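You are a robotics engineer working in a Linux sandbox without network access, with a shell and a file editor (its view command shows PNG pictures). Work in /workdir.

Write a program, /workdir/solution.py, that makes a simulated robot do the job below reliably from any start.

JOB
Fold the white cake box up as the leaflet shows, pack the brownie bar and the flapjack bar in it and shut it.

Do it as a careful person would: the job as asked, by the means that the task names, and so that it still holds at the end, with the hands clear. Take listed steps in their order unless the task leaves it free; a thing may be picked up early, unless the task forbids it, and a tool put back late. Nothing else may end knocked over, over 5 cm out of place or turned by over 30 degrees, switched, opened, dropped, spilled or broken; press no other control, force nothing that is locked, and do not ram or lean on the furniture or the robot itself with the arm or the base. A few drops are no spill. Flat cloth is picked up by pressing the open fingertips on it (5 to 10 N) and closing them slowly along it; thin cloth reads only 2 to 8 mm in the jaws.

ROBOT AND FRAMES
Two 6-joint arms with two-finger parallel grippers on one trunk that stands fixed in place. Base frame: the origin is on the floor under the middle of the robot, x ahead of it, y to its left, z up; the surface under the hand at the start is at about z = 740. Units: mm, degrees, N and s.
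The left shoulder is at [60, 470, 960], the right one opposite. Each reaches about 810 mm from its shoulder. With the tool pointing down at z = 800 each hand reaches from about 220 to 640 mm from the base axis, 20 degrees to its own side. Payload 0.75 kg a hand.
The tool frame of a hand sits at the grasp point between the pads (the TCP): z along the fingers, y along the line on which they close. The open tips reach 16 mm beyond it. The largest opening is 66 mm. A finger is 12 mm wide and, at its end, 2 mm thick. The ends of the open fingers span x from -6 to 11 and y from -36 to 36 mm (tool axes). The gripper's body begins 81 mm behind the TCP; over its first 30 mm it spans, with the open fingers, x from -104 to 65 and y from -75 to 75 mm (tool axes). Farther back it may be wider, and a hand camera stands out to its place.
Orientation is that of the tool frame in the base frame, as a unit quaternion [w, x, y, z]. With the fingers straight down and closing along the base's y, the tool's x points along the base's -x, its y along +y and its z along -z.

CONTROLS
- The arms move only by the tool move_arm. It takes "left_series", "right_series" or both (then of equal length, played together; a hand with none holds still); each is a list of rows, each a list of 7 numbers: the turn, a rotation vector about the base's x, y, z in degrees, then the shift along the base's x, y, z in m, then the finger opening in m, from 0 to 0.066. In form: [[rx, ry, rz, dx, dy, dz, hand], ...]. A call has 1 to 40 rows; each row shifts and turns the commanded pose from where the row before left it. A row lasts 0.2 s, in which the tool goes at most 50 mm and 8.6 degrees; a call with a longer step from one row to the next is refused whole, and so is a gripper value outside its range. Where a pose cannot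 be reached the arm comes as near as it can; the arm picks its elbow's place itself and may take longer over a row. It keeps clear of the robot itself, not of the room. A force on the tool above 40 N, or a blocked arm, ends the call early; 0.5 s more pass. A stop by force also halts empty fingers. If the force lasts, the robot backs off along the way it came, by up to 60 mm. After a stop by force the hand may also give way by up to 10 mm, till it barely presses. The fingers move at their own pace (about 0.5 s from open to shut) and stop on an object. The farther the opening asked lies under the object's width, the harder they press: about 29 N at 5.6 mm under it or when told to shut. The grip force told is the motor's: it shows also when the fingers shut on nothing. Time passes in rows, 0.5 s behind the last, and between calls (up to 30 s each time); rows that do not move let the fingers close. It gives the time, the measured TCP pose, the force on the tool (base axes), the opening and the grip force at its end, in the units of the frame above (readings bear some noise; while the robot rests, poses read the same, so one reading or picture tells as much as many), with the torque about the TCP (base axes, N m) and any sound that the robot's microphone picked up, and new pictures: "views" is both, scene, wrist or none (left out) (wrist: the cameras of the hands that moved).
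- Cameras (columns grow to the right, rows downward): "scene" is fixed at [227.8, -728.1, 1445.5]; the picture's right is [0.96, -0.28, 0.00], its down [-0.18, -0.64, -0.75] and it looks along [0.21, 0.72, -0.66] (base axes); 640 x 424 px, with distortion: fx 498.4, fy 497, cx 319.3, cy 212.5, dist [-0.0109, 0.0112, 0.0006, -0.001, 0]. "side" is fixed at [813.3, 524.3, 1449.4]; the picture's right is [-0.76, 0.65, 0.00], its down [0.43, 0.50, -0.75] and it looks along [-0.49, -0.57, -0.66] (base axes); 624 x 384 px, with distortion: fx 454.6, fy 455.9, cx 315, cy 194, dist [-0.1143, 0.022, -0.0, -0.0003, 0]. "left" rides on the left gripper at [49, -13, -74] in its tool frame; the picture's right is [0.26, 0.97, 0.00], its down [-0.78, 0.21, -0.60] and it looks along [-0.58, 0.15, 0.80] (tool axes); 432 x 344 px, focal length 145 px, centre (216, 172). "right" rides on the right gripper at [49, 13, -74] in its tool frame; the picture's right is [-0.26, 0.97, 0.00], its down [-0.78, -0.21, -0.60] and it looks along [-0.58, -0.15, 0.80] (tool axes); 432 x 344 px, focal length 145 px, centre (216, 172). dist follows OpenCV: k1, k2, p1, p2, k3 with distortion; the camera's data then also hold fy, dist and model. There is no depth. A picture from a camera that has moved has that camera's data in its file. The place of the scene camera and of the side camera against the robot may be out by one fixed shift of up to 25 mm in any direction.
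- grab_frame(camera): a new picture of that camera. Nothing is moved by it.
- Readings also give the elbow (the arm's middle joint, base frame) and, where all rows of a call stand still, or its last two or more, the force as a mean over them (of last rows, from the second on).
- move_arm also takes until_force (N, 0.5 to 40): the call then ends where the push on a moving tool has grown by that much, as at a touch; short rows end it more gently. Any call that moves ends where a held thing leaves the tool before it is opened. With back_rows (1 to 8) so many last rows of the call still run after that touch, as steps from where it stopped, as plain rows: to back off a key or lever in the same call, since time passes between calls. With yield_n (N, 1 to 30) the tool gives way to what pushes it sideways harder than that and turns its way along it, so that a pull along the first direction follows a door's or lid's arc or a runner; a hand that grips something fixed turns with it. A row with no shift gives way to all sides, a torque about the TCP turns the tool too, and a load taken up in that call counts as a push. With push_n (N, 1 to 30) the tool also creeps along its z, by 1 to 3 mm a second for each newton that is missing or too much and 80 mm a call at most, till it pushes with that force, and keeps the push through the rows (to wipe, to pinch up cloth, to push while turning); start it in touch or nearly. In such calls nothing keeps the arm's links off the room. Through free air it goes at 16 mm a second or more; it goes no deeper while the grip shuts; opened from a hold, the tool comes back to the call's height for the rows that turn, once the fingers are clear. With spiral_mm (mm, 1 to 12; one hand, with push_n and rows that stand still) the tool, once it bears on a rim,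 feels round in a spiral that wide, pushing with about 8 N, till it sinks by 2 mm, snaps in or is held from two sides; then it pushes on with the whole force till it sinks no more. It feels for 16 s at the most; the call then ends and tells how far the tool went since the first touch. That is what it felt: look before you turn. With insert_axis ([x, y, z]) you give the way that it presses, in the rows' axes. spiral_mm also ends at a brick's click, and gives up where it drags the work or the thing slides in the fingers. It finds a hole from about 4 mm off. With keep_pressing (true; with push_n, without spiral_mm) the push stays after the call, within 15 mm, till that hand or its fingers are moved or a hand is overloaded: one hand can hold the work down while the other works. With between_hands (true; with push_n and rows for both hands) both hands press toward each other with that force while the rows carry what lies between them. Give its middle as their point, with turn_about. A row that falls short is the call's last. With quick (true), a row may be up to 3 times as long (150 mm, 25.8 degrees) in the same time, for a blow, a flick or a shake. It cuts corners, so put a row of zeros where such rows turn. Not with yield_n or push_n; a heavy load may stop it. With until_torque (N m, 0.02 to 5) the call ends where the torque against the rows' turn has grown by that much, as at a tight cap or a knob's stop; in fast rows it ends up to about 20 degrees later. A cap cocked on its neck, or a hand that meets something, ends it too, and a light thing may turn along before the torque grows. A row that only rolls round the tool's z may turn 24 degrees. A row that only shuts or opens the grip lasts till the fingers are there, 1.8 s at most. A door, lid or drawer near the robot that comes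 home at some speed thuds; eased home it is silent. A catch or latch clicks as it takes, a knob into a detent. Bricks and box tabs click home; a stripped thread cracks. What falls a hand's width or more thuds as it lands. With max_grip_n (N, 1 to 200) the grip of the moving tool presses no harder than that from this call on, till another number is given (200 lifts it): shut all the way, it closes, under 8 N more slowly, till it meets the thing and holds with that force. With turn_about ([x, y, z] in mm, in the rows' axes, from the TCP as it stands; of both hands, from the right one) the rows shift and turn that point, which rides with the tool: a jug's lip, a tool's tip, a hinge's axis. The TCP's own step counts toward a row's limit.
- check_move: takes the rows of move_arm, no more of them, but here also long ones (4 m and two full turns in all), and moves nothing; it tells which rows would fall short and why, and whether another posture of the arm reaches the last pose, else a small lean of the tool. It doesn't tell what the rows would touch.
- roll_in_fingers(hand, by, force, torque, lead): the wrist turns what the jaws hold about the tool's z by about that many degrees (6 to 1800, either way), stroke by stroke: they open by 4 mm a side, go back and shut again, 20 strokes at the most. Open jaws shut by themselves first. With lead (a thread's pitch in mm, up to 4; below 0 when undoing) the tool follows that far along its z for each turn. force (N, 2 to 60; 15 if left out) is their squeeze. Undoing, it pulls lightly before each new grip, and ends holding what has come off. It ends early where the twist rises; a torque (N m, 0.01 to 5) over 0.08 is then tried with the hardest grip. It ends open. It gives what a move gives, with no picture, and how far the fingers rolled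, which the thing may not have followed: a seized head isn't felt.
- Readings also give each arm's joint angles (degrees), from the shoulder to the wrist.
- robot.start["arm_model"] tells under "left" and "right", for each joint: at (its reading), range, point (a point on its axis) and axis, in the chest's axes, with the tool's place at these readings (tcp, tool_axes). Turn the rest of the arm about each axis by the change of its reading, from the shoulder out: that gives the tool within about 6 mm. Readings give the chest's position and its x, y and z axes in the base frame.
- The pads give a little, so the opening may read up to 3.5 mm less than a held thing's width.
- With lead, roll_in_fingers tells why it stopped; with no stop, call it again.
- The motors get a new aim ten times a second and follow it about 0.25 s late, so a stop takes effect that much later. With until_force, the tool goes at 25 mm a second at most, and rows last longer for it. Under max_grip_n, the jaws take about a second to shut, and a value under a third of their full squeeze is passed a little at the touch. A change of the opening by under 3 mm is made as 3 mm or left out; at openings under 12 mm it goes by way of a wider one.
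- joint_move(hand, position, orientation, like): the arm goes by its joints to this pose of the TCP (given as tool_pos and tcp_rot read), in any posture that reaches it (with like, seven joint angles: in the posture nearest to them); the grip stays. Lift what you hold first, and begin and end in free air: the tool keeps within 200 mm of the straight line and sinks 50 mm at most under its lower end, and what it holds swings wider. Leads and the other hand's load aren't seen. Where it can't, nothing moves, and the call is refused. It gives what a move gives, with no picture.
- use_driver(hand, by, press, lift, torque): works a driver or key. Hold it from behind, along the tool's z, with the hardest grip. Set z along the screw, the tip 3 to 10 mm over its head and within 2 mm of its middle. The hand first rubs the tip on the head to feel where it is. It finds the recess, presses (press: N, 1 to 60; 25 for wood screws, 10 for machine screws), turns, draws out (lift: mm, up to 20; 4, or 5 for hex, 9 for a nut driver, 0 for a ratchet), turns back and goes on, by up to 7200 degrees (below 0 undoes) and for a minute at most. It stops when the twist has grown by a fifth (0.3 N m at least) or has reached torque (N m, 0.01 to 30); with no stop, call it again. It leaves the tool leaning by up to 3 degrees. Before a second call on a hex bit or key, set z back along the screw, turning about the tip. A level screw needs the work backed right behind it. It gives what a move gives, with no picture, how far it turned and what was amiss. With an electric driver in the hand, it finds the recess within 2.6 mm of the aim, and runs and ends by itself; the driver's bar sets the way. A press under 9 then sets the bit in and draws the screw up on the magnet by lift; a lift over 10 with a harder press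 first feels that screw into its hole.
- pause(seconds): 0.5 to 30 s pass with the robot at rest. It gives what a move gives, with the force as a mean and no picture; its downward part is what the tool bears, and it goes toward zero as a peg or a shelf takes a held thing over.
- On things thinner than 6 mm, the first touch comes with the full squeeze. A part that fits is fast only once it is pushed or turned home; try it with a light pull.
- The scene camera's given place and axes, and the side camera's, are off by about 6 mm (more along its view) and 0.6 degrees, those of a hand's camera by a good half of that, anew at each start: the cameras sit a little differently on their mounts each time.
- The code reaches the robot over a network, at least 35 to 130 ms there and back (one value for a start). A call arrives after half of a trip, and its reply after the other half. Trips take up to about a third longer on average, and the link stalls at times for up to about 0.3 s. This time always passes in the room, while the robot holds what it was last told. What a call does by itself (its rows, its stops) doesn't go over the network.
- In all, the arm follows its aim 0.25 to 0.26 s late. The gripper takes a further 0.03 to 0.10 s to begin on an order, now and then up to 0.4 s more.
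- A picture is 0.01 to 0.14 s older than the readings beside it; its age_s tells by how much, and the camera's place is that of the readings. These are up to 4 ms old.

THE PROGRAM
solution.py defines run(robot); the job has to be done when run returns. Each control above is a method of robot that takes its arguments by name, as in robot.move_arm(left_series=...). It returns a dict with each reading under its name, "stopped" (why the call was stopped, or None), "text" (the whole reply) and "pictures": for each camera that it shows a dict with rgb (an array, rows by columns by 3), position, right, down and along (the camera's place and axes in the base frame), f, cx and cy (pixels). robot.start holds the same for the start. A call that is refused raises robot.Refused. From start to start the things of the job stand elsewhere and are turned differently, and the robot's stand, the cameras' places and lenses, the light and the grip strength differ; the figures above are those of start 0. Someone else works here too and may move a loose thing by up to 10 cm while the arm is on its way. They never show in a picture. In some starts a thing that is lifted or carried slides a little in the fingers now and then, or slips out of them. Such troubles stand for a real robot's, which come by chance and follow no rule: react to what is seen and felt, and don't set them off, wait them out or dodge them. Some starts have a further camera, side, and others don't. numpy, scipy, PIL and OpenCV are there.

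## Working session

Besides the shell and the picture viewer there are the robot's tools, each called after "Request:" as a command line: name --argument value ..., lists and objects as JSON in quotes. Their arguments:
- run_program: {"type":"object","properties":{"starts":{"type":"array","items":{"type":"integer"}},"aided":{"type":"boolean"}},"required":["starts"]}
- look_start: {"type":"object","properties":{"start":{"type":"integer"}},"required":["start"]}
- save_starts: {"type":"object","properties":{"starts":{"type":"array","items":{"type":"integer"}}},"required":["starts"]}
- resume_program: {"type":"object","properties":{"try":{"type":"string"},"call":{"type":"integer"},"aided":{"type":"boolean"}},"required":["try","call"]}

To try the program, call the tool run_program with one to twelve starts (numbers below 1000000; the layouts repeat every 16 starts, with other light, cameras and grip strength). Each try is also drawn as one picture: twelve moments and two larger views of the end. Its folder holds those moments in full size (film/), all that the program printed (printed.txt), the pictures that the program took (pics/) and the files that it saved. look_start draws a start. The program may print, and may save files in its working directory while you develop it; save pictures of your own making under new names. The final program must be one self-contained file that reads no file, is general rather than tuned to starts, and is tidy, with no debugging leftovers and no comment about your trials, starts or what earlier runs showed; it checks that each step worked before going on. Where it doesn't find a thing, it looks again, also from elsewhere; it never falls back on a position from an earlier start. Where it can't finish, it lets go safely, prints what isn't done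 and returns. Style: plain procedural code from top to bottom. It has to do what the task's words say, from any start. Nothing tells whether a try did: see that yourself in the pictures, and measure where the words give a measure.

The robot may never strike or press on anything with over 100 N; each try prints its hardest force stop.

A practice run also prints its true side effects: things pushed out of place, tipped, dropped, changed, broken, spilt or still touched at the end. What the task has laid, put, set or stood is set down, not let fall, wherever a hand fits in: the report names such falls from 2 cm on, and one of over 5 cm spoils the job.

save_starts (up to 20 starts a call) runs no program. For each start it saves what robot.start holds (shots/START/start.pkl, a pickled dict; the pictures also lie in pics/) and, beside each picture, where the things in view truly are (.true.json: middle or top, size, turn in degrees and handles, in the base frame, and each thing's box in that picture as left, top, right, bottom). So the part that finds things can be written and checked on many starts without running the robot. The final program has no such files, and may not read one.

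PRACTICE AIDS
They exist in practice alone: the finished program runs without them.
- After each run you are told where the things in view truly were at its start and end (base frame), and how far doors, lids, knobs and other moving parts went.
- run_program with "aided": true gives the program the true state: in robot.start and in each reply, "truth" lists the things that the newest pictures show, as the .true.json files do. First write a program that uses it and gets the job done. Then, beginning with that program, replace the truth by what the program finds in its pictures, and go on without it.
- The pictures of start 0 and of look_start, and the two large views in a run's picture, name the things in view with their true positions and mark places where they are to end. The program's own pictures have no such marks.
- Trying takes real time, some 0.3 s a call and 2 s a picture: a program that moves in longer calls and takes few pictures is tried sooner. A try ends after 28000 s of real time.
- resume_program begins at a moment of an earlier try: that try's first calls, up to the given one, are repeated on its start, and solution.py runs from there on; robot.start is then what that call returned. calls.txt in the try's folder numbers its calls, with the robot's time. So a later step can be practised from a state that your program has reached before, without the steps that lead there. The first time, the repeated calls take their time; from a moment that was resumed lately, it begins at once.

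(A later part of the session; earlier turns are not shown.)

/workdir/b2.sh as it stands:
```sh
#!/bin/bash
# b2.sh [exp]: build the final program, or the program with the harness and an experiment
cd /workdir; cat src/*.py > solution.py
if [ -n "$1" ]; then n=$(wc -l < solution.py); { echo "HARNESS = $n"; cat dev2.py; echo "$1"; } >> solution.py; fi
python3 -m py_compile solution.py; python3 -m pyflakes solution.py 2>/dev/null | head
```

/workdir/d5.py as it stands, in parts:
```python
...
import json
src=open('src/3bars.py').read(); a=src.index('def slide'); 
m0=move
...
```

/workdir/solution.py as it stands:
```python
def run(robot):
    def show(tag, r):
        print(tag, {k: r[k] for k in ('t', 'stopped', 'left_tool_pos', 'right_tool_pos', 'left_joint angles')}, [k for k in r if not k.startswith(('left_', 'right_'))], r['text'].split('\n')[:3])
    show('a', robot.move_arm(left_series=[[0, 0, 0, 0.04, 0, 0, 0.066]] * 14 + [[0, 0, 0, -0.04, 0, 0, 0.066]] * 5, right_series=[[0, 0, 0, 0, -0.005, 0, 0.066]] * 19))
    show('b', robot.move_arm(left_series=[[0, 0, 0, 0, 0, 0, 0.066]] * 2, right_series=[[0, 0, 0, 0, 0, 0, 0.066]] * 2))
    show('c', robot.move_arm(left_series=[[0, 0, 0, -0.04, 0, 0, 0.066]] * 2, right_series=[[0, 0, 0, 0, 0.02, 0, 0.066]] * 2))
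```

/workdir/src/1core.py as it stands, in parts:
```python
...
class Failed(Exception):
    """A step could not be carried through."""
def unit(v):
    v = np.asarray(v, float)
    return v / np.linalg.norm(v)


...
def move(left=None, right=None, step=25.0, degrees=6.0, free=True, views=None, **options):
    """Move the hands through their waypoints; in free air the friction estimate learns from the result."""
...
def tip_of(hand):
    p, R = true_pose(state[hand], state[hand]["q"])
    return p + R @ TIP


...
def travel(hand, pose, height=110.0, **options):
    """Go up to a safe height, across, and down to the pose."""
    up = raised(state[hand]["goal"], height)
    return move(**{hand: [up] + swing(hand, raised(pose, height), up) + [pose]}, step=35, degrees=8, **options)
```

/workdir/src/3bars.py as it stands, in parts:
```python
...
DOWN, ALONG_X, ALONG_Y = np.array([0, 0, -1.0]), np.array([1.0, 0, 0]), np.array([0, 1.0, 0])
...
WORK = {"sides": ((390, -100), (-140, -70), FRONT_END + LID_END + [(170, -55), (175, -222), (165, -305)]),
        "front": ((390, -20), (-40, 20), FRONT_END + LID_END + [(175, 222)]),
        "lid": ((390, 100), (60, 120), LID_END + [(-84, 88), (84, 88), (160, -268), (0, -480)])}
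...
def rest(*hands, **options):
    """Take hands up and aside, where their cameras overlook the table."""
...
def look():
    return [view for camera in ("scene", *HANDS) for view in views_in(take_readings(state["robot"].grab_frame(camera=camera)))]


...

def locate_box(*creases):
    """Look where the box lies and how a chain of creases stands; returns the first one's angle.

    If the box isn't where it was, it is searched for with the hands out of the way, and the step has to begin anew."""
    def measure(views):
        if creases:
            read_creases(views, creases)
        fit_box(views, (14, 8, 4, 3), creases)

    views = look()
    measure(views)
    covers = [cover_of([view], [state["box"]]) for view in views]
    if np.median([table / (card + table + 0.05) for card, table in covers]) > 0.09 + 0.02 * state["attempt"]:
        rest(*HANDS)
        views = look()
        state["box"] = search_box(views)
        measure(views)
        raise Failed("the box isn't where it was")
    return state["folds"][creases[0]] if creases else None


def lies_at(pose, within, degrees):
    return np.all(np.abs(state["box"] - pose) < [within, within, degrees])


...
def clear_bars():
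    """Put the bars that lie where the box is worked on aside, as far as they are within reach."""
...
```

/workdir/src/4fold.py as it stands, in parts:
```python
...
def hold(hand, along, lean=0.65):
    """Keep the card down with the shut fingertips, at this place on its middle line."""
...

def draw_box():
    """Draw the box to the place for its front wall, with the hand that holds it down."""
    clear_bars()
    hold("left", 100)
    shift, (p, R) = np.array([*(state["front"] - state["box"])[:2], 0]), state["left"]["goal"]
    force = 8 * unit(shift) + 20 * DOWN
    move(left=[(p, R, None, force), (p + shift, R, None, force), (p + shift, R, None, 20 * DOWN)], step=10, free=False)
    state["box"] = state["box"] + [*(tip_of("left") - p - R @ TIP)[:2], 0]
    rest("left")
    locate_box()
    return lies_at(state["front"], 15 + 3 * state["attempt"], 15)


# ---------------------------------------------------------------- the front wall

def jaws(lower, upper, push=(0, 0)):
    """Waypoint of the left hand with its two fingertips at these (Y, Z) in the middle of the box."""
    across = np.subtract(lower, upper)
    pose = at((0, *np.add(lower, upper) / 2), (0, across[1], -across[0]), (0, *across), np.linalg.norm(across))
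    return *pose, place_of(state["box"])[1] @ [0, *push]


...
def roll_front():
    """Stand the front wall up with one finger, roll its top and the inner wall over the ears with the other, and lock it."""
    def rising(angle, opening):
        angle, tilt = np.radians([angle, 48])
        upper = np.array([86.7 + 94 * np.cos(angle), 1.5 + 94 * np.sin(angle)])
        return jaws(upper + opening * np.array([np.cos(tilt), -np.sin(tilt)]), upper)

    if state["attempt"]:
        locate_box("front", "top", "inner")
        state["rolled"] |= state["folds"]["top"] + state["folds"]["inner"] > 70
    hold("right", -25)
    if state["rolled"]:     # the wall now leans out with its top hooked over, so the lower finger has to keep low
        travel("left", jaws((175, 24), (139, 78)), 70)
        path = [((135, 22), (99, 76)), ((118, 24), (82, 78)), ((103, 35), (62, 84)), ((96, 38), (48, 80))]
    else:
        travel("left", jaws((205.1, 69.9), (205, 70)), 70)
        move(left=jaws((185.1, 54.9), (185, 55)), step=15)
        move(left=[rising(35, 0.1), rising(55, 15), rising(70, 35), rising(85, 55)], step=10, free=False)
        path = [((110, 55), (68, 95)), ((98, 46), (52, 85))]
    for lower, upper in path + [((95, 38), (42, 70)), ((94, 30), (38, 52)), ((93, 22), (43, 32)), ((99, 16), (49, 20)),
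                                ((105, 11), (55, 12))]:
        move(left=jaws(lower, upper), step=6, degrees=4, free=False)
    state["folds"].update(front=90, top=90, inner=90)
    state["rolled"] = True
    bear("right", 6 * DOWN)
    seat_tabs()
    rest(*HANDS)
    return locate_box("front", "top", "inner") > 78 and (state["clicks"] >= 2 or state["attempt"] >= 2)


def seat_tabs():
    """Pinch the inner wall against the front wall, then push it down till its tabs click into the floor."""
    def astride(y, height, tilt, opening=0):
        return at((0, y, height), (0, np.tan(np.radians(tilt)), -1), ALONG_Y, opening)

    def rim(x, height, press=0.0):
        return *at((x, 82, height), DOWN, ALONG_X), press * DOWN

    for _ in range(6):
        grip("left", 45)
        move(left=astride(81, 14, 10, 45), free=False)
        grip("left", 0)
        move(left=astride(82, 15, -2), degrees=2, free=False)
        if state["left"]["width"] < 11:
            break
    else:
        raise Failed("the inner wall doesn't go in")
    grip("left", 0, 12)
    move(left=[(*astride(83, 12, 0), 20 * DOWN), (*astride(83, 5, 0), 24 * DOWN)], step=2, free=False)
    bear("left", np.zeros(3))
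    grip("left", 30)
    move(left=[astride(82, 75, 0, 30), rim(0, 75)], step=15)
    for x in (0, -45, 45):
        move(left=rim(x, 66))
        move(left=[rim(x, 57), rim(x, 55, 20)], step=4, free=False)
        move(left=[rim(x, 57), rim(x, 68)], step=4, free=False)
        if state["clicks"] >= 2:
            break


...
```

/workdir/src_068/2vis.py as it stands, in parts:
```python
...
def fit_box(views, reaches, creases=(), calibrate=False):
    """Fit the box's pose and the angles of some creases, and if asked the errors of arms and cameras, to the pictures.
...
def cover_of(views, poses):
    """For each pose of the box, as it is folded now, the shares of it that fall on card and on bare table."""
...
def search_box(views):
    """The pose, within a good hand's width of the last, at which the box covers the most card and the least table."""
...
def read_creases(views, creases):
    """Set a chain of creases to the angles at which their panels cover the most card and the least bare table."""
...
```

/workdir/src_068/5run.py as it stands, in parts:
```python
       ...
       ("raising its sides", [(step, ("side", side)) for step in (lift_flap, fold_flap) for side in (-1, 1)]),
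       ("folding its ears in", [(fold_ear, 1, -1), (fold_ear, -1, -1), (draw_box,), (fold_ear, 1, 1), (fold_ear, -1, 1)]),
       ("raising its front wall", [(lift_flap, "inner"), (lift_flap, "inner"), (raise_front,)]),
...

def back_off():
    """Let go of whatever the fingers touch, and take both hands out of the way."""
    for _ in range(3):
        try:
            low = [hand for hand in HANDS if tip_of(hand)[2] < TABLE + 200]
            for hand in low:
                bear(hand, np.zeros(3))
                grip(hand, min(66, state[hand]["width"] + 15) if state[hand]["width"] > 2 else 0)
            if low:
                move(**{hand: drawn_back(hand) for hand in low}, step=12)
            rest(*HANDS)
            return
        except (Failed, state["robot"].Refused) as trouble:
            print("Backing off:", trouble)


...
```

```bash
cd /workdir; python3 - <<'E'
def sub(f, a, b):
    s = open(f).read(); assert s.count(a) == 1, (f, a, s.count(a)); open(f, 'w').write(s.replace(a, b))
s = open('src/3bars.py').read()
a, b = s.index('def locate_box('), s.index('def lies_at(')
s = s[:a] + '''def locate_box(*creases):
    """Look where the box lies and how a chain of creases stands; returns the first one's angle."""
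    views = look()
    if creases:
        read_creases(views, creases)
    fit_box(views, (14, 8, 4, 3), creases)
    covers = [cover_of([view], [state["box"]]) for view in views]
    if np.median([table / (card + table + 0.05) for card, table in covers]) > 0.09 + 0.02 * state["attempt"]:
        raise Failed("the box isn't where it was")
    return state["folds"][creases[0]] if creases else None


def find_box_again():
    """Search for the box round its last place, and keep the pose that more of its edges agree with."""
    views, fits = look(), []
    for state["box"] in (state["box"], search_box(views)):
        fits.append((fit_box(views, (14, 8, 4, 3)).sum(), *state["box"]))
    state["box"] = np.array(max(fits)[1:])


''' + s[b:]
s = s.replace('"front": ((390, -20), (-40, 20)', '"front": ((390, -10), (-30, 20)')
open('src/3bars.py', 'w').write(s)
sub('src/5run.py', '''            back_off()
    return False
''', '''            back_off()
            if "sides" in state:
                find_box_again()
    return False
''')
sub('src/5run.py', '''(draw_box,), (fold_ear, 1, 1), (fold_ear, -1, 1)]''', '''(draw_box, "left", 100),
                                (fold_ear, 1, 1), (fold_ear, -1, 1)]''')
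s = open('src/4fold.py').read()
a, b = s.index('def draw_box('), s.index('# ---------------------------------------------------------------- the front wall')
s = s[:a] + '''def draw_box(hand, along):
    """Slide the box to the place for its front wall, with a hand that holds it down."""
    clear_bars()
    hold(hand, along)
    shift, (p, R) = np.array([*(state["front"] - state["box"])[:2], 0]), state[hand]["goal"]
    force = 8 * unit(shift) + 20 * DOWN
    move(**{hand: [(p, R, None, force), (p + shift, R, None, force), (p + shift, R, None, 20 * DOWN)]}, step=10, free=False)
    state["box"] = state["box"] + [*(tip_of(hand) - p - R @ TIP)[:2], 0]
    rest(hand)
    locate_box()
    return lies_at(state["front"], 15 + 3 * state["attempt"], 15)


''' + s[b:]
open('src/4fold.py', 'w').write(s)
sub('src/4fold.py', '''        state["rolled"] |= state["folds"]["top"] + state["folds"]["inner"] > 70
''', '''        state["rolled"] |= state["folds"]["top"] + state["folds"]["inner"] > 70
        if not lies_at(state["front"], 25, 90):
            draw_box("right", -25)
''')
sub('src/4fold.py', '''        travel("left", jaws((175, 24), (139, 78)), 70)
        path = [((135, 22), (99, 76)), ((118, 24), (82, 78)), ((103, 35), (62, 84)), ((96, 38), (48, 80))]
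''', '''        travel("left", jaws((160, 32), (133, 90)), 80)
        path = [((108, 32), (83, 90)), ((91, 38), (66, 95)), ((90, 38), (54, 88)), ((91, 37), (46, 74))]
''')
sub('src/4fold.py', '''        path = [((110, 55), (68, 95)), ((98, 46), (52, 85))]
    for lower, upper in path + [((95, 38), (42, 70)), ((94, 30), (38, 52)), ((93, 22), (43, 32)), ((99, 16), (49, 20)),
                                ((105, 11), (55, 12))]:
''', '''        path = [((110, 55), (68, 95)), ((98, 46), (52, 85)), ((95, 38), (42, 70))]
    for lower, upper in path + [((94, 30), (38, 52)), ((93, 22), (43, 32)), ((99, 16), (49, 20)), ((105, 11), (55, 12))]:
''')
E
./b2.sh "def run(robot):
    trace('roll_front')
    plain = G['seat_tabs']
    def seat():
        if not state['attempt']: raise Failed('forced')
        plain()
    G['seat_tabs'] = seat
    G['ATTEMPTS'] = 3
    go(robot, checkpoint=('068_start22', 15), last=16)"
```

```text
(no output)
```

Request:
resume_program --try "068_start22" --call 368 --aided true

```text
start 22: the program ran to its end; ended at 928 s after 170 calls; force stops 1, the hardest at 40 N; side effects: none; picture: runs/074_start22/film.png
truly, at the start (base frame, mm): white cake box middle [420.0, -283.0, 741.0], turned 141.0 degrees; brownie bar middle [363.0, 2.0, 749.0], turned -87.0 degrees; white cake box inside top [419.0, -285.0, 743.0], turned 141.0 degrees; flapjack bar middle [526.0, -28.0, 749.0], turned 71.0 degrees; white cake box right front ear middle [406.0, -128.0, 741.0], turned to -0.0 degrees (shut 90.0, open 0.0); white cake box back wall middle [349.0, -372.0, 741.0], turned to -0.0 degrees (shut 90.0, open 0.0); white cake box left side middle [504.0, -351.0, 741.0], turned to -0.0 degrees (shut 90.0, open 0.0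); white cake box left back ear middle [434.0, -439.0, 741.0], turned to 0.0 degrees (shut 90.0, open 0.0); white cake box right side middle [335.0, -216.0, 741.0], turned to -0.0 degrees (shut 90.0, open 0.0); leaflet middle [505.0, -550.0, 873.0], turned -132.0 degrees; white cake box right back ear middle [265.0, -304.0, 741.0], turned to 0.0 degrees (shut 90.0, open 0.0); white cake box front wall middle [491.0, -195.0, 741.0], turned to -0.0 degrees (shut 90.0, open 0.0); white cake box left front ear middle [574.0, -263.0, 741.0], turned to -0.0 degrees (shut 90.0, open 0.0); white cake box lid middle [281.0, -456.0, 741.0], turned to 0.0 degrees (shut 90.0, open 0.0); white cake box wall top middle [509.0, -172.0, 741.0], turned to -0.0 degrees (shut 90.0, open 0.0); white cake box inner wall middle [528.0, -149.0, 741.0], turned to -0.0 degrees (shut 90.0, open 0.0)
truly, at the end (base frame, mm): white cake box middle [406.0, -85.0, 742.0], turned 170.0 degrees; brownie bar middle [554.0, 223.0, 749.0], turned -121.0 degrees; white cake box inside top [405.0, -86.0, 743.0], turned 170.0 degrees; flapjack bar middle [622.0, 8.0, 749.0], turned 64.0 degrees; white cake box lid flap middle [347.0, -404.0, 742.0], turned to 0.1 degrees (shut 90.0, open 0.0); white cake box lid middle [366.0, -302.0, 741.0], turned to 0.0 degrees (shut 90.0, open 0.0); white cake box right lid wing middle [269.0, -288.0, 742.0], turned to 0.1 degrees (shut 90.0, open 0.0); white cake box left lid wing middle [461.0, -323.0, 742.0], turned to 0.1 degrees (shut 90.0, open 0.0); white cake box back wall middle [385.0, -196.0, 741.0], turned to -0.0 degrees (shut 90.0, open 0.0); white cake box right back ear middle [339.0, -160.0, 768.0], turned to 84.1 degrees (shut 90.0, open 0.0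); white cake box left back ear middle [442.0, -175.0, 767.0], turned to 92.2 degrees (shut 90.0, open 0.0); leaflet middle [505.0, -550.0, 873.0], turned -132.0 degrees; white cake box right side middle [326.0, -70.0, 768.0], turned to 91.0 degrees (shut 90.0, open 0.0); white cake box left side middle [485.0, -99.0, 768.0], turned to 91.6 degrees (shut 90.0, open 0.0); white cake box inner wall middle [428.0, 39.0, 814.0], turned to 36.5 degrees (shut 90.0, open 0.0); white cake box wall top middle [428.0, 35.0, 786.0], turned to -2.0 degrees (shut 90.0, open 0.0)
truly, parts that move: white cake box right front ear turns from 90 (shut) to 0 (open) degrees: -0 at the start, -0 to 113.1 on the way, 88.2 at the end; white cake box back wall turns from 90 (shut) to 0 (open) degrees: -0 at the start, -0 to 8.4 on the way, -0 at the end; white cake box left side turns from 90 (shut) to 0 (open) degrees: -0 at the start, -0 to 92 on the way, 91.6 at the end; white cake box left back ear turns from 90 (shut) to 0 (open) degrees: 0 at the start, 0 to 94.9 on the way, 92.2 at the end; white cake box right side turns from 90 (shut) to 0 (open) degrees: -0 at the start, -0 to 91.8 on the way, 91 at the end; white cake box right back ear turns from 90 (shut) to 0 (open) degrees: 0 at the start, 0 to 84.1 on the way, 84.1 at the end; white cake box front wall turns from 90 (shut) to 0 (open) degrees: -0 at the start, -0 to 91.3 on the way, 51.7 at the end; white cake box left front ear turns from 90 (shut) to 0 (open) degrees: -0 at the start, -0 to 113 on the way, 88.6 at the end
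```

```bash
cd /workdir; cat $(ls -d runs/* | tail -1)/out.txt | cut -c1-200 | tail -n +9
```

```text
  #387 roll_front:1154 L tip=[-2.  76.6 14.9] miss=[-2.  -3.4  3.4] F=[-12.  12.   4.] w=51 g=1.2 dbox [-1.6 -3.8 -0.3] IW=47
  PRINT Cut short: forced
  #392 grip back_off:1388 0.00 25.90
  SEARCH [403.6 -47.2  -4.7] -> [403.6 -63.2  -4.7]
  RETRY roll_front 1
  #400 located [401.7 -59.4  -4.7] dbox [-0.7 -3.6 -0.3] bare 0.006 FW 52/52 WT 5/55 IW 62/23 | FW=52 WT=55 IW=23
  #404 located [401.6 -59.3  -4.7] dbox [-0.6 -3.7 -0.3] bare 0.000 | RFE=88
  #406 hold:969 R tip=[ -2.2 -25.   14.5] miss=[-2.2  0.  -1.5] F=[-10.  -8.   5.] w=0 g=26.6 dbox [-0.6 -3.7 -0.3] 
  #409 hold:971 R tip=[  1.9 -22.4   6.7] miss=[1.9 2.6 4.7] F=[-9. -8. 11.] w=0 g=25.4 dbox [ 1.4 -3.7 -0.3] LS=92
  #414 roll_front:1154 L tip=[ 1.2 96.8 62.1] miss=[1.2 1.3 1.1] F=[-8.  7.  7.] w=63 g=0.1 dbox [ 1.4 -3.7 -0.3] LBE=93 FW=58
  #416 roll_front:1154 L tip=[-0.4 81.7 65. ] miss=[-0.4  3.2 -1.5] F=[-11.  10.   6.] w=63 g=1.0 dbox [ 1.4 -3.7 -0.3] FW=80
  #418 roll_front:1154 L tip=[-0.7 75.1 59.7] miss=[-0.7  3.1 -3.3] F=[-0.  4. -9.] w=63 g=0.8 dbox [ 0.4 -3.7 -0.3] 
  #420 roll_front:1154 L tip=[-1.1 70.4 55.4] miss=[-1.1  1.9 -0.1] F=[-9. 10.  4.] w=58 g=0.4 dbox [ 0.4 -3.7 -0.3] FW=82 WT=56
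  #422 roll_front:1154 L tip=[-0.8 68.3 40.4] miss=[-0.8  2.3 -0.6] F=[-14.  14.   3.] w=61 g=1.0 dbox [ 0.4 -4.7 -0.3] FW=72
  #424 roll_front:1154 L tip=[-0.5 70.8 30. ] miss=[-0.5  2.8  3. ] F=[-17.  20.   7.] w=52 g=10.2 dbox [ 0.4 -4.7 -0.3] WT=65 IW=33
  #426 roll_front:1154 L tip=[-0.2 72.6 24.6] miss=[-0.2 -1.4  6.6] F=[-16.  18.   8.] w=52 g=10.8 dbox [ 0.4 -4.7 -0.3] WT=69 IW=36
  #428 roll_front:1154 L tip=[ 0.  76.6 19.1] miss=[ 0.  -3.4  7.6] F=[ 1. -1.  9.] w=51 g=6.6 dbox [ 0.4 -4.7 -0.3] FW=69 WT=74 IW=40
  #432 seat_tabs:1173 L tip=[-0.1 79.5 14.6] miss=[-0.1 -1.5  0.6] F=[-9. 11.  1.] w=47 g=14.0 dbox [ 0.4 -4.7 -0.3] RS=92 RFE=95 FW=76 WT=43 IW=79
  #433 grip seat_tabs:1174 44.20 31.80
  #435 seat_tabs:1175 L tip=[-0.9 81.  16.6] miss=[-0.9 -1.   1.6] F=[ 20. -20.  -8.] w=44 g=31.5 dbox [ 0.4 -4.7 -0.3] RFE=89 FW=67 WT=17 IW=103
  #438 seat_tabs:1173 L tip=[ 0.9 82.4 14.6] miss=[0.9 1.4 0.6] F=[-16.  22.   3.] w=45 g=0.5 dbox [ 0.4 -4.7 -0.3] FW=74 WT=37 IW=52
  #439 grip seat_tabs:1174 37.40 32.50
  #441 seat_tabs:1175 L tip=[ 0.1 81.7 17.2] miss=[ 0.1 -0.3  2.2] F=[ 16. -16.  -6.] w=37 g=31.3 dbox [ 0.4 -4.7 -0.3] FW=70 WT=10 IW=72
  #444 seat_tabs:1173 L tip=[ 0.  82.7 14.8] miss=[0.  1.7 0.8] F=[-18.  23.   2.] w=45 g=0.4 dbox [ 0.4 -4.7 -0.3] FW=73 WT=30 IW=56
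  #445 grip seat_tabs:1174 11.20 30.80
  #447 seat_tabs:1175 L tip=[ 0.8 84.  23. ] miss=[0.8 2.  8. ] F=[ 14. -13.   1.] w=3 g=7.6 dbox [ 1.4 -5.7 -0.3] FW=90 WT=-25 IW=31
  #448 grip seat_tabs:1180 2.20 14.00
  #450 seat_tabs:1181 L tip=[ 2.7 84.2 20.4] miss=[ 2.7  1.2 15.4] F=[ 2.  2. 40.] w=3 g=13.3 dbox [ 2.4 -6.7 -1.3] WT=-41 IW=50
  TEXT 453 ['left hand out of reach, approached as far as the arm can: row 18 (row 18: the arm is stretched; short by 2.0 mm and 6.0 degrees)']
  PRINT Cut short: a row was out of reach
  #457 grip back_off:1388 0.00 26.10
  SEARCH [401.6 -59.3  -4.7] -> [413.6 -79.3  -9.5]
  RETRY roll_front 2
  #465 located [411.6 -76.8  -8.7] dbox [-0.6 -3.2 -0.3] bare 0.000 FW 47/90 WT 2/-2 IW 59/46 | WT=-2 IW=46
  #466 bar brownie 0.38 [554. 228.  56.] true [554.0, 223.0, 749.0] 59.00 0
  #467 bar brownie 0.63 [553. 228.  62.] true [554.0, 223.0, 749.0] 59.00 0
  #467 bar flapjack 0.59 [623.  13.  64.] true [622.0, 8.0, 749.0] 64.00 0
  #472 located [411.6 -77.   -8.8] dbox [-0.6 -3.  -0.2] bare 0.000 | FW=52
  #474 hold:969 R tip=[ -0.9 -23.8  15.1] miss=[-0.9  1.2 -0.9] F=[3. 2. 4.] w=0 g=25.7 dbox [-0.6 -3.  -0.2] 
  #476 hold:971 R tip=[  0.4 -21.5   6.5] miss=[0.4 3.5 4.5] F=[-10. -10.  13.] w=0 g=25.5 dbox [ 0.4 -3.  -0.2] 
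  #480 draw_box:1098 R tip=[-8.1  9.2  6.1] miss=[ 2.9 -5.4 -0.2] F=[ -1. -11.  27.] w=0 g=25.7 dbox [-1.6 27.  -0.2] FW=50
  #486 located [409.7 -46.3  -8.4] dbox [-0.7 -3.7 -0.6] bare 0.003 | 
  #490 located [409.7 -46.   -8.4] dbox [-0.7 -4.  -0.6] bare 0.004 | 
  #492 hold:969 R tip=[ -0.6 -24.5  14.7] miss=[-0.6  0.5 -1.3] F=[ 8.  9. -8.] w=0 g=25.6 dbox [-0.7 -4.  -0.6] 
  #494 hold:971 R tip=[ -0.6 -23.6   6.3] miss=[-0.6  1.4  4.3] F=[-7. -7. 11.] w=0 g=25.5 dbox [-0.7 -4.  -0.6] 
  #499 roll_front:1154 L tip=[ 1.3 95.6 59.9] miss=[ 1.3  0.1 -1.1] F=[-12.   6.   7.] w=63 g=0.1 dbox [-1.7 -5.  -0.6] FW=66 WT=8 IW=57
  #501 roll_front:1154 L tip=[ 1.2 81.3 65.4] miss=[ 1.2  2.8 -1.1] F=[-1.  3. -9.] w=63 g=1.1 dbox [-1.7 -5.  -0.6] FW=79 WT=6
  #503 roll_front:1154 L tip=[-0.6 73.8 61.7] miss=[-0.6  1.8 -1.3] F=[-1.  2. -8.] w=63 g=0.2 dbox [-1.7 -6.  -0.6] FW=80 WT=9
  #505 roll_front:1154 L tip=[-0.9 70.8 53.8] miss=[-0.9  2.3 -1.7] F=[-11.   8.   4.] w=58 g=0.0 dbox [-1.7 -6.  -0.6] WT=18 IW=67
  #507 roll_front:1154 L tip=[-1.1 68.9 37.5] miss=[-1.1  2.9 -3.5] F=[-15.  13.   2.] w=61 g=0.1 dbox [-1.7 -6.  -0.6] FW=67 WT=6 IW=56
  #509 roll_front:1154 L tip=[-1.  70.9 23.9] miss=[-1.   2.9 -3.1] F=[-16.  15.   4.] w=51 g=0.6 dbox [-1.7 -6.  -0.6] FW=69
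  #511 roll_front:1154 L tip=[-1.1 76.6 15.8] miss=[-1.1  2.6 -2.2] F=[-17.  17.   3.] w=51 g=0.2 dbox [-1.7 -6.  -0.6] FW=67
  #513 roll_front:1154 L tip=[-1.3 82.8  9. ] miss=[-1.3  2.8 -2.5] F=[-19.  16.   4.] w=51 g=0.5 dbox [-1.7 -6.  -0.6] FW=62
  #517 seat_tabs:1173 L tip=[ 0.1 84.6 11.6] miss=[ 0.1  3.6 -2.4] F=[-20.  22.   4.] w=45 g=0.8 dbox [-1.7 -7.  -0.6] FW=72
  #518 grip seat_tabs:1174 4.20 33.50
  #520 seat_tabs:1175 L tip=[ 2.  83.7 22.9] miss=[2.  1.7 7.9] F=[ 17. -16.  -0.] w=2 g=32.9 dbox [-1.7 -8.  -1.6] FW=87 WT=-16 IW=24
  #521 grip seat_tabs:1180 2.20 14.00
  STOP 522 roll_front:1158>seat_tabs:1181 stopped in row 8 (left hand): the force on the tool passed its limit at 40 N (the readings are  [-8.  9.  1.] [ 1. -0.  2.]
  PRINT Cut short: stopped in row 8 (left hand): the force on the tool passed its limit at 40 N (the readings are from after the 
  #526 grip back_off:1388 0.00 26.00
  SEARCH [409.7 -46.   -8.4] -> [405.7 -82.   -9.6]
STEP 16 roll_front FAILED call 532 t=918 cpu=7 peak 40 l roll_front:1158>seat_tabs:1181 | WT=-2 IW=36
END RS=91 LS=92 RFE=90 LFE=90 RBE=84 LBE=92 FW=87 WT=-2 IW=36 BW=-0 LID=0 RW=0 LW=0 LF=0 [ 92. 329.   9.] [197. 129.   9.]
```

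```bash
cd /workdir; python3 - <<'E'
def sub(f, a, b):
    s = open(f).read(); assert s.count(a) == 1, (f, a, s.count(a)); open(f, 'w').write(s.replace(a, b))
sub('src/4fold.py', '''        path = [((108, 32), (83, 90)), ((91, 38), (66, 95)), ((90, 38), (54, 88)), ((91, 37), (46, 74))]
''', '''        path = [((108, 32), (83, 90)), ((87, 40), (64, 92)), ((86, 40), (54, 72)), ((87, 36), (46, 56)), ((88, 26), (46, 36))]
''')
sub('src/4fold.py', '''((95, 38), (42, 70))]
    for lower, upper in path + [((94, 30), (38, 52)), ((93, 22), (43, 32)), ((99, 16), (49, 20)), ((105, 11), (55, 12))]:
''', '''((95, 38), (42, 70)), ((94, 30), (38, 52)), ((93, 22), (43, 32))]
    for lower, upper in path + [((99, 16), (49, 20)), ((105, 11), (55, 12))]:
''')
sub('src/4fold.py', '''        if state["left"]["width"] < 11:
            break
    else:
        raise Failed("the inner wall doesn't go in")
''', '''        if state["left"]["width"] < 11:
            break
    if not 5 < state["left"]["width"] < 11:
        raise Failed("the inner wall doesn't lie against the front wall")
''')
E
./b2.sh "def run(robot):
    trace('roll_front')
    plain = G['seat_tabs']
    def seat():
        if not state['attempt']: raise Failed('forced')
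        plain()
    G['seat_tabs'] = seat
    G['ATTEMPTS'] = 2
    go(robot, checkpoint=('068_start22', 15), last=16)"
```

```text
(no output)
```

Request:
resume_program --try "068_start22" --call 368 --aided true

```text
start 22: the program ran to its end; ended at 813 s after 84 calls; force stops 0; side effects: none; picture: runs/075_start22/film.png
truly, at the start (base frame, mm): white cake box middle [420.0, -283.0, 741.0], turned 141.0 degrees; brownie bar middle [363.0, 2.0, 749.0], turned -87.0 degrees; white cake box inside top [419.0, -285.0, 743.0], turned 141.0 degrees; flapjack bar middle [526.0, -28.0, 749.0], turned 71.0 degrees; white cake box right front ear middle [406.0, -128.0, 741.0], turned to -0.0 degrees (shut 90.0, open 0.0); white cake box back wall middle [349.0, -372.0, 741.0], turned to -0.0 degrees (shut 90.0, open 0.0); white cake box left side middle [504.0, -351.0, 741.0], turned to -0.0 degrees (shut 90.0, open 0.0); white cake box left back ear middle [434.0, -439.0, 741.0], turned to 0.0 degrees (shut 90.0, open 0.0); white cake box right side middle [335.0, -216.0, 741.0], turned to -0.0 degrees (shut 90.0, open 0.0); leaflet middle [505.0, -550.0, 873.0], turned -132.0 degrees; white cake box right back ear middle [265.0, -304.0, 741.0], turned to 0.0 degrees (shut 90.0, open 0.0); white cake box front wall middle [491.0, -195.0, 741.0], turned to -0.0 degrees (shut 90.0, open 0.0); white cake box left front ear middle [574.0, -263.0, 741.0], turned to -0.0 degrees (shut 90.0, open 0.0); white cake box lid middle [281.0, -456.0, 741.0], turned to 0.0 degrees (shut 90.0, open 0.0); white cake box wall top middle [509.0, -172.0, 741.0], turned to -0.0 degrees (shut 90.0, open 0.0); white cake box inner wall middle [528.0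, -149.0, 741.0], turned to -0.0 degrees (shut 90.0, open 0.0)
truly, at the end (base frame, mm): white cake box middle [404.0, -63.0, 742.0], turned 174.0 degrees; brownie bar middle [554.0, 223.0, 749.0], turned -121.0 degrees; white cake box inside top [403.0, -64.0, 743.0], turned 174.0 degrees; flapjack bar middle [622.0, 8.0, 749.0], turned 64.0 degrees; white cake box lid flap middle [371.0, -386.0, 742.0], turned to 0.1 degrees (shut 90.0, open 0.0); white cake box lid middle [381.0, -283.0, 742.0], turned to -0.0 degrees (shut 90.0, open 0.0); white cake box right lid wing middle [284.0, -276.0, 742.0], turned to 0.1 degrees (shut 90.0, open 0.0); white cake box left lid wing middle [478.0, -296.0, 742.0], turned to 0.1 degrees (shut 90.0, open 0.0); white cake box back wall middle [392.0, -175.0, 742.0], turned to 0.0 degrees (shut 90.0, open 0.0); white cake box right back ear middle [343.0, -143.0, 768.0], turned to 84.1 degrees (shut 90.0, open 0.0); leaflet middle [505.0, -550.0, 873.0], turned -132.0 degrees; white cake box left back ear middle [447.0, -149.0, 767.0], turned to 93.1 degrees (shut 90.0, open 0.0); white cake box right side middle [322.0, -54.0, 768.0], turned to 90.0 degrees (shut 90.0, open 0.0); white cake box left side middle [484.0, -71.0, 768.0], turned to 91.4 degrees (shut 90.0, open 0.0); white cake box wall top middle [412.0, 20.0, 795.0], turned to 89.9 degrees (shut 90.0, open 0.0); white cake box right front ear middle [360.0, 26.0, 768.0], turned to 89.6 degrees (shut 90.0, open 0.0)
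truly, parts that move: white cake box right front ear turns from 90 (shut) to 0 (open) degrees: -0 at the start, -0 to 90.1 on the way, 89.6 at the end; white cake box back wall turns from 90 (shut) to 0 (open) degrees: -0 at the start, -0 to 0.7 on the way, 0 at the end; white cake box left side turns from 90 (shut) to 0 (open) degrees: -0 at the start, -0 to 92 on the way, 91.4 at the end; white cake box left back ear turns from 90 (shut) to 0 (open) degrees: 0 at the start, 0 to 94.9 on the way, 93.1 at the end; white cake box right side turns from 90 (shut) to 0 (open) degrees: -0 at the start, -0 to 90 on the way, 90 at the end; white cake box right back ear turns from 90 (shut) to 0 (open) degrees: 0 at the start, 0 to 84.1 on the way, 84.1 at the end; white cake box front wall turns from 90 (shut) to 0 (open) degrees: -0 at the start, -0 to 90.5 on the way, 89.5 at the end; white cake box left front ear turns from 90 (shut) to 0 (open) degrees: -0 at the start, -0 to 90.1 on the way, 89.6 at the end
```

```bash
cd /workdir; cat $(ls -d runs/* | tail -1)/out.txt | cut -c1-200 | tail -n +13
```

```text
  RETRY roll_front 1
  #400 located [402.1 -58.2  -4.7] dbox [-0.1 -2.8 -0.3] bare 0.000 FW 52/52 WT 5/55 IW 62/23 | FW=52 WT=55 IW=23
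  #404 located [401.9 -58.   -4.8] dbox [ 0.1 -3.  -0.2] bare 0.000 | RFE=88
  #406 hold:969 R tip=[ -1.  -25.4  14.8] miss=[-1.  -0.4 -1.2] F=[-9. -8.  5.] w=0 g=26.6 dbox [ 0.1 -3.  -0.2] 
  #408 hold:971 R tip=[  0.9 -22.    6.5] miss=[0.9 3.  4.5] F=[-7. -8.  9.] w=0 g=25.6 dbox [ 1.1 -3.  -0.2] LS=92
  #413 roll_front:1154 L tip=[-0.1 97.4 61.2] miss=[-0.1  1.9  0.2] F=[-9.  7.  7.] w=63 g=0.1 dbox [ 1.1 -4.  -0.2] FW=56
  #415 roll_front:1154 L tip=[ 0.4 79.4 63. ] miss=[ 0.4  3.9 -3. ] F=[-9.  9.  6.] w=57 g=0.4 dbox [ 1.1 -4.  -0.2] FW=86
  #417 roll_front:1154 L tip=[-0.1 73.7 55.4] miss=[-0.1  3.7 -0.6] F=[-0.  4. -8.] w=45 g=0.7 dbox [ 1.1 -4.  -0.2] FW=88
  #419 roll_front:1154 L tip=[ 1.2 67.5 47.2] miss=[1.2 1.  1.2] F=[-12.  13.   4.] w=45 g=0.2 dbox [ 1.1 -4.  -0.2] RFE=90 FW=90 WT=66 IW=26
  #421 roll_front:1154 L tip=[ 0.7 67.3 33.8] miss=[0.7 0.3 2.8] F=[-13.  15.   5.] w=42 g=0.2 dbox [ 1.1 -4.  -0.2] WT=83 IW=35
  #423 roll_front:1154 L tip=[-0.7 72.2 20.7] miss=[-0.7 -1.8  2.7] F=[-15.  17.   3.] w=51 g=0.2 dbox [ 1.1 -4.  -0.2] FW=88 WT=96 IW=39
  #425 roll_front:1154 L tip=[-0.8 76.4 16.1] miss=[-0.8 -3.6  4.6] F=[-13.  15.   5.] w=51 g=0.2 dbox [ 1.1 -4.  -0.2] IW=47
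  #429 seat_tabs:1173 L tip=[-2.4 77.2 16.8] miss=[-2.4 -3.8  2.8] F=[-15.  17.   4.] w=45 g=0.6 dbox [ 0.1 -4.  -0.2] LBE=93 IW=53
  #430 grip seat_tabs:1174 10.90 29.80
  #432 seat_tabs:1175 L tip=[ 0.3 81.  17.5] miss=[ 0.3 -1.   2.5] F=[ 20. -22.  -7.] w=9 g=22.4 dbox [ 2.1 -6.  -1.2] FW=90 WT=69 IW=111
  #433 grip seat_tabs:1180 8.60 22.40
  HEARD 434 click, click roll_front:1158>seat_tabs:1181
  #435 seat_tabs:1181 L tip=[-3.4 82.4  3.2] miss=[-3.4 -0.6 -1.8] F=[-7.  8. 23.] w=9 g=11.3 dbox [ 2.1 -5.  -1.2] WT=81 IW=99
  #439 seat_tabs:1184 L tip=[-0.9 81.7 78.1] miss=[-0.9 -0.3  3.1] F=[ 20. -21.  -3.] w=0 g=25.5 dbox [ 2.1 -5.  -1.2] 
  #441 seat_tabs:1186 L tip=[-2.6 81.6 64.9] miss=[-2.6 -0.4 -1.1] F=[-12.  13.   3.] w=0 g=26.1 dbox [ 2.1 -5.  -1.2] 
  #443 seat_tabs:1187 L tip=[ 1.6 82.1 56.2] miss=[1.6 0.1 1.2] F=[-1.  2. 22.] w=0 g=25.5 dbox [ 2.1 -5.  -1.2] WT=90 IW=89
  #445 seat_tabs:1188 L tip=[ 0.3 82.9 65. ] miss=[ 0.3  0.9 -3. ] F=[ 3. -3. -7.] w=0 g=25.2 dbox [ 2.1 -5.  -1.2] 
  #451 located [404.1 -59.6  -5.3] dbox [-0.1 -3.4 -0.7] bare 0.000 FW 88/90 WT 90/90 IW 92/89 | 
STEP 16 roll_front ok call 452 t=811 cpu=3 peak 30 l roll_front:1158>seat_tabs:1175 | 
END RS=90 LS=91 RFE=90 LFE=90 RBE=84 LBE=93 FW=90 WT=90 IW=89 BW=0 LID=-0 RW=0 LW=0 LF=0 [119. 300.   9.] [209.  93.   9.]
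```

```bash
cd /workdir; ./b2.sh 'def run(robot): go(robot)'
```

```text
(no output)
```

Request:
run_program --starts '[57,38,32,17,35,36,37,23,24,27]' --aided true

```text
start 57: the program ran to its end; ended at 1094 s after 580 calls; force stops 0; side effects: none; picture: runs/076_start57/film.png
truly, at the start (base frame, mm): white cake box middle [292.0, -20.0, 741.0], turned -151.0 degrees; brownie bar middle [293.0, 217.0, 749.0], turned 57.0 degrees; white cake box inside top [293.0, -21.0, 743.0], turned -151.0 degrees; flapjack bar middle [421.0, 199.0, 749.0], turned 5.0 degrees; white cake box back wall middle [348.0, -119.0, 741.0], turned to -0.0 degrees (shut 90.0, open 0.0); white cake box left back ear middle [441.0, -65.0, 741.0], turned to 0.0 degrees (shut 90.0, open 0.0); white cake box left side middle [386.0, 33.0, 741.0], turned to -0.0 degrees (shut 90.0, open 0.0); white cake box right back ear middle [253.0, -171.0, 741.0], turned to 0.0 degrees (shut 90.0, open 0.0); white cake box lid middle [401.0, -213.0, 741.0], turned to 0.0 degrees (shut 90.0, open 0.0); white cake box right side middle [198.0, -73.0, 741.0], turned to -0.0 degrees (shut 90.0, open 0.0); white cake box left lid wing middle [487.0, -167.0, 741.0], turned to 0.0 degrees (shut 90.0, open 0.0); white cake box right lid wing middle [317.0, -264.0, 741.0], turned to 0.0 degrees (shut 90.0, open 0.0); white cake box front wall middle [236.0, 79.0, 741.0], turned to -0.0 degrees (shut 90.0, open 0.0); white cake box left front ear middle [330.0, 131.0, 741.0], turned to -0.0 degrees (shut 90.0, open 0.0); white cake box wall top middle [221.0, 105.0, 741.0], turned to -0.0 degrees (shut 90.0, open 0.0); white cake box lid flap middle [452.0, -303.0, 741.0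], turned to 0.0 degrees (shut 90.0, open 0.0)
truly, at the end (base frame, mm): white cake box middle [405.0, 97.0, 741.0], turned 179.0 degrees; brownie bar middle [402.0, 118.0, 752.0], turned 89.0 degrees; white cake box inside top [405.0, 95.0, 743.0], turned 179.0 degrees; flapjack bar middle [404.0, 56.0, 752.0], turned -92.0 degrees; white cake box wall top middle [406.0, 180.0, 795.0], turned to 89.3 degrees (shut 90.0, open 0.0); white cake box front wall middle [406.0, 184.0, 768.0], turned to 89.5 degrees (shut 90.0, open 0.0); white cake box lid flap middle [406.0, 172.0, 773.0], turned to 87.7 degrees (shut 90.0, open 0.0); white cake box inner wall middle [406.0, 176.0, 768.0], turned to 90.0 degrees (shut 90.0, open 0.0); white cake box left front ear middle [458.0, 179.0, 767.0], turned to 89.6 degrees (shut 90.0, open 0.0); white cake box lid middle [404.0, 90.0, 795.0], turned to 92.0 degrees (shut 90.0, open 0.0); white cake box right lid wing middle [329.0, 95.0, 774.0], turned to 93.2 degrees (shut 90.0, open 0.0); white cake box right side middle [323.0, 98.0, 768.0], turned to 90.4 degrees (shut 90.0, open 0.0); white cake box left lid wing middle [478.0, 92.0, 775.0], turned to 101.2 degrees (shut 90.0, open 0.0); white cake box left side middle [485.0, 95.0, 768.0], turned to 91.4 degrees (shut 90.0, open 0.0); leaflet middle [676.0, -228.0, 873.0], turned -99.0 degrees; white cake box right back ear middle [351.0, 15.0, 768.0], turned to 90.0 degrees (shut 90.0, open 0.0)
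truly, parts that move: white cake box back wall turns from 90 (shut) to 0 (open) degrees: -0 at the start, -0.5 to 90.5 on the way, 87.6 at the end; white cake box left back ear turns from 90 (shut) to 0 (open) degrees: 0 at the start, -68.5 to 159.1 on the way, 89.9 at the end; white cake box left side turns from 90 (shut) to 0 (open) degrees: -0 at the start, -0 to 158 on the way, 91.4 at the end; white cake box right back ear turns from 90 (shut) to 0 (open) degrees: 0 at the start, -69.4 to 158.6 on the way, 90 at the end; white cake box lid turns from 90 (shut) to 0 (open) degrees: 0 at the start, -0.1 to 92 on the way, 92 at the end; white cake box right side turns from 90 (shut) to 0 (open) degrees: -0 at the start, -0 to 158.1 on the way, 90.4 at the end; white cake box left lid wing turns from 90 (shut) to 0 (open) degrees: 0 at the start, 0 to 170.1 on the way, 101.2 at the end; white cake box right lid wing turns from 90 (shut) to 0 (open) degrees: 0 at the start, 0 to 156.9 on the way, 93.2 at the end

start 38: the program ran to its end; ended at 1208 s after 710 calls; force stops 0; side effects: none; picture: runs/076_start38/film.png
truly, at the start (base frame, mm): white cake box middle [420.0, -283.0, 741.0], turned 141.0 degrees; brownie bar middle [363.0, 2.0, 749.0], turned -87.0 degrees; white cake box inside top [419.0, -285.0, 743.0], turned 141.0 degrees; flapjack bar middle [526.0, -28.0, 749.0], turned 71.0 degrees; white cake box back wall middle [349.0, -372.0, 741.0], turned to -0.0 degrees (shut 90.0, open 0.0); white cake box right back ear middle [265.0, -304.0, 741.0], turned to 0.0 degrees (shut 90.0, open 0.0); white cake box left back ear middle [434.0, -439.0, 741.0], turned to 0.0 degrees (shut 90.0, open 0.0); white cake box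 right side middle [335.0, -216.0, 741.0], turned to -0.0 degrees (shut 90.0, open 0.0); white cake box lid middle [281.0, -456.0, 741.0], turned to 0.0 degrees (shut 90.0, open 0.0); white cake box left side middle [504.0, -351.0, 741.0], turned to -0.0 degrees (shut 90.0, open 0.0); leaflet middle [505.0, -550.0, 873.0], turned -132.0 degrees; white cake box right lid wing middle [203.0, -398.0, 741.0], turned to 0.0 degrees (shut 90.0, open 0.0); white cake box left lid wing middle [355.0, -520.0, 741.0], turned to 0.0 degrees (shut 90.0, open 0.0); white cake box front wall middle [491.0, -195.0, 741.0], turned to -0.0 degrees (shut 90.0, open 0.0); white cake box right front ear middle [406.0, -128.0, 741.0], turned to -0.0 degrees (shut 90.0, open 0.0); white cake box wall top middle [509.0, -172.0, 741.0], turned to -0.0 degrees (shut 90.0, open 0.0)
truly, at the end (base frame, mm): white cake box middle [402.0, 88.0, 741.0], turned 176.0 degrees; brownie bar middle [406.0, 109.0, 752.0], turned -93.0 degrees; white cake box inside top [402.0, 86.0, 743.0], turned 176.0 degrees; flapjack bar middle [630.0, -39.0, 749.0], turned 45.0 degrees; white cake box lid flap middle [388.0, -135.0, 919.0], turned to 68.9 degrees (shut 90.0, open 0.0); white cake box wall top middle [407.0, 171.0, 795.0], turned to 88.2 degrees (shut 90.0, open 0.0); white cake box right front ear middle [355.0, 174.0, 768.0], turned to 89.6 degrees (shut 90.0, open 0.0); white cake box front wall middle [407.0, 174.0, 768.0], turned to 89.5 degrees (shut 90.0, open 0.0); white cake box inner wall middle [407.0, 167.0, 769.0], turned to 91.0 degrees (shut 90.0, open 0.0); leaflet middle [505.0, -550.0, 873.0], turned -132.0 degrees; white cake box left front ear middle [459.0, 168.0, 768.0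], turned to 89.6 degrees (shut 90.0, open 0.0); white cake box lid middle [390.0, -92.0, 838.0], turned to 7.9 degrees (shut 90.0, open 0.0); white cake box right lid wing middle [316.0, -74.0, 854.0], turned to 94.4 degrees (shut 90.0, open 0.0); white cake box right side middle [321.0, 93.0, 768.0], turned to 90.9 degrees (shut 90.0, open 0.0); white cake box left lid wing middle [464.0, -83.0, 854.0], turned to 101.3 degrees (shut 90.0, open 0.0); white cake box left side middle [483.0, 82.0, 768.0], turned to 90.6 degrees (shut 90.0, open 0.0)
truly, parts that move: white cake box back wall turns from 90 (shut) to 0 (open) degrees: -0 at the start, -0.5 to 90.5 on the way, 41.4 at the end; white cake box right back ear turns from 90 (shut) to 0 (open) degrees: 0 at the start, -67.4 to 157.6 on the way, 90 at the end; white cake box left back ear turns from 90 (shut) to 0 (open) degrees: 0 at the start, -71.4 to 160.7 on the way, 90 at the end; white cake box right side turns from 90 (shut) to 0 (open) degrees: -0 at the start, -0 to 157.5 on the way, 90.9 at the end; white cake box lid turns from 90 (shut) to 0 (open) degrees: 0 at the start, 0 to 20.8 on the way, 7.9 at the end; white cake box left side turns from 90 (shut) to 0 (open) degrees: -0 at the start, -0 to 158.8 on the way, 90.6 at the end; white cake box right lid wing turns from 90 (shut) to 0 (open) degrees: 0 at the start, 0 to 158.8 on the way, 94.4 at the end; white cake box left lid wing turns from 90 (shut) to 0 (open) degrees: 0 at the start, 0 to 169.9 on the way, 101.3 at the end

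start 32: the program ran to its end; ended at 1093 s after 586 calls; force stops 0; side effects: none; picture: runs/076_start32/film.png
truly, at the start (base frame, mm): white cake box middle [415.0, -58.0, 741.0], turned -161.0 degrees; brownie bar middle [340.0, 301.0, 749.0], turned -92.0 degrees; white cake box inside top [415.0, -60.0, 743.0], turned -161.0 degrees; flapjack bar middle [527.0, 154.0, 749.0], turned -102.0 degrees; white cake box right side middle [312.0, -94.0, 741.0], turned to -0.0 degrees (shut 90.0, open 0.0); white cake box right back ear middle [349.0, -200.0, 741.0], turned to 0.0 degrees (shut 90.0, open 0.0); white cake box right front ear middle [276.0, 13.0, 741.0], turned to -0.0 degrees (shut 90.0, open 0.0); white cake box back wall middle [452.0, -165.0, 741.0], turned to -0.0 degrees (shut 90.0, open 0.0); white cake box front wall middle [378.0, 49.0, 741.0], turned to -0.0 degrees (shut 90.0, open 0.0); white cake box inner wall middle [358.0, 105.0, 741.0], turned to -0.0 degrees (shut 90.0, open 0.0); white cake box wall top middle [368.0, 77.0, 741.0], turned to -0.0 degrees (shut 90.0, open 0.0); white cake box left side middle [517.0, -23.0, 741.0], turned to -0.0 degrees (shut 90.0, open 0.0); white cake box left back ear middle [553.0, -130.0, 741.0], turned to 0.0 degrees (shut 90.0, open 0.0); white cake box right lid wing middle [396.0, -303.0, 741.0], turned to 0.0 degrees (shut 90.0, open 0.0); white cake box left front ear middle [480.0, 83.0, 741.0], turned to -0.0 degrees (shut 90.0, open 0.0); white cake box lid middle [487.0, -268.0, 741.0], turned to 0.0 degrees (shut 90.0, open 0.0)
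truly, at the end (base frame, mm): white cake box middle [402.0, 100.0, 741.0], turned 179.0 degrees; brownie bar middle [405.0, 121.0, 752.0], turned -92.0 degrees; white cake box inside top [402.0, 98.0, 743.0], turned 179.0 degrees; flapjack bar middle [400.0, 58.0, 752.0], turned -92.0 degrees; white cake box wall top middle [404.0, 184.0, 795.0], turned to 87.4 degrees (shut 90.0, open 0.0); white cake box front wall middle [404.0, 187.0, 768.0], turned to 89.5 degrees (shut 90.0, open 0.0); white cake box lid flap middle [404.0, 175.0, 775.0], turned to 88.3 degrees (shut 90.0, open 0.0); white cake box inner wall middle [404.0, 180.0, 769.0], turned to 91.8 degrees (shut 90.0, open 0.0); white cake box left front ear middle [457.0, 182.0, 768.0], turned to 89.6 degrees (shut 90.0, open 0.0); white cake box lid middle [402.0, 93.0, 796.0], turned to 91.4 degrees (shut 90.0, open 0.0); white cake box right lid wing middle [327.0, 99.0, 775.0], turned to 93.8 degrees (shut 90.0, open 0.0); white cake box right side middle [321.0, 102.0, 768.0], turned to 90.1 degrees (shut 90.0, open 0.0); white cake box left lid wing middle [476.0, 95.0, 775.0], turned to 100.0 degrees (shut 90.0, open 0.0); white cake box left side middle [484.0, 98.0, 768.0], turned to 89.3 degrees (shut 90.0, open 0.0); white cake box right back ear middle [348.0, 19.0, 768.0], turned to 91.2 degrees (shut 90.0, open 0.0); white cake box back wall middle [400.0, 12.0, 768.0], turned to 87.8 degrees (shut 90.0, open 0.0)
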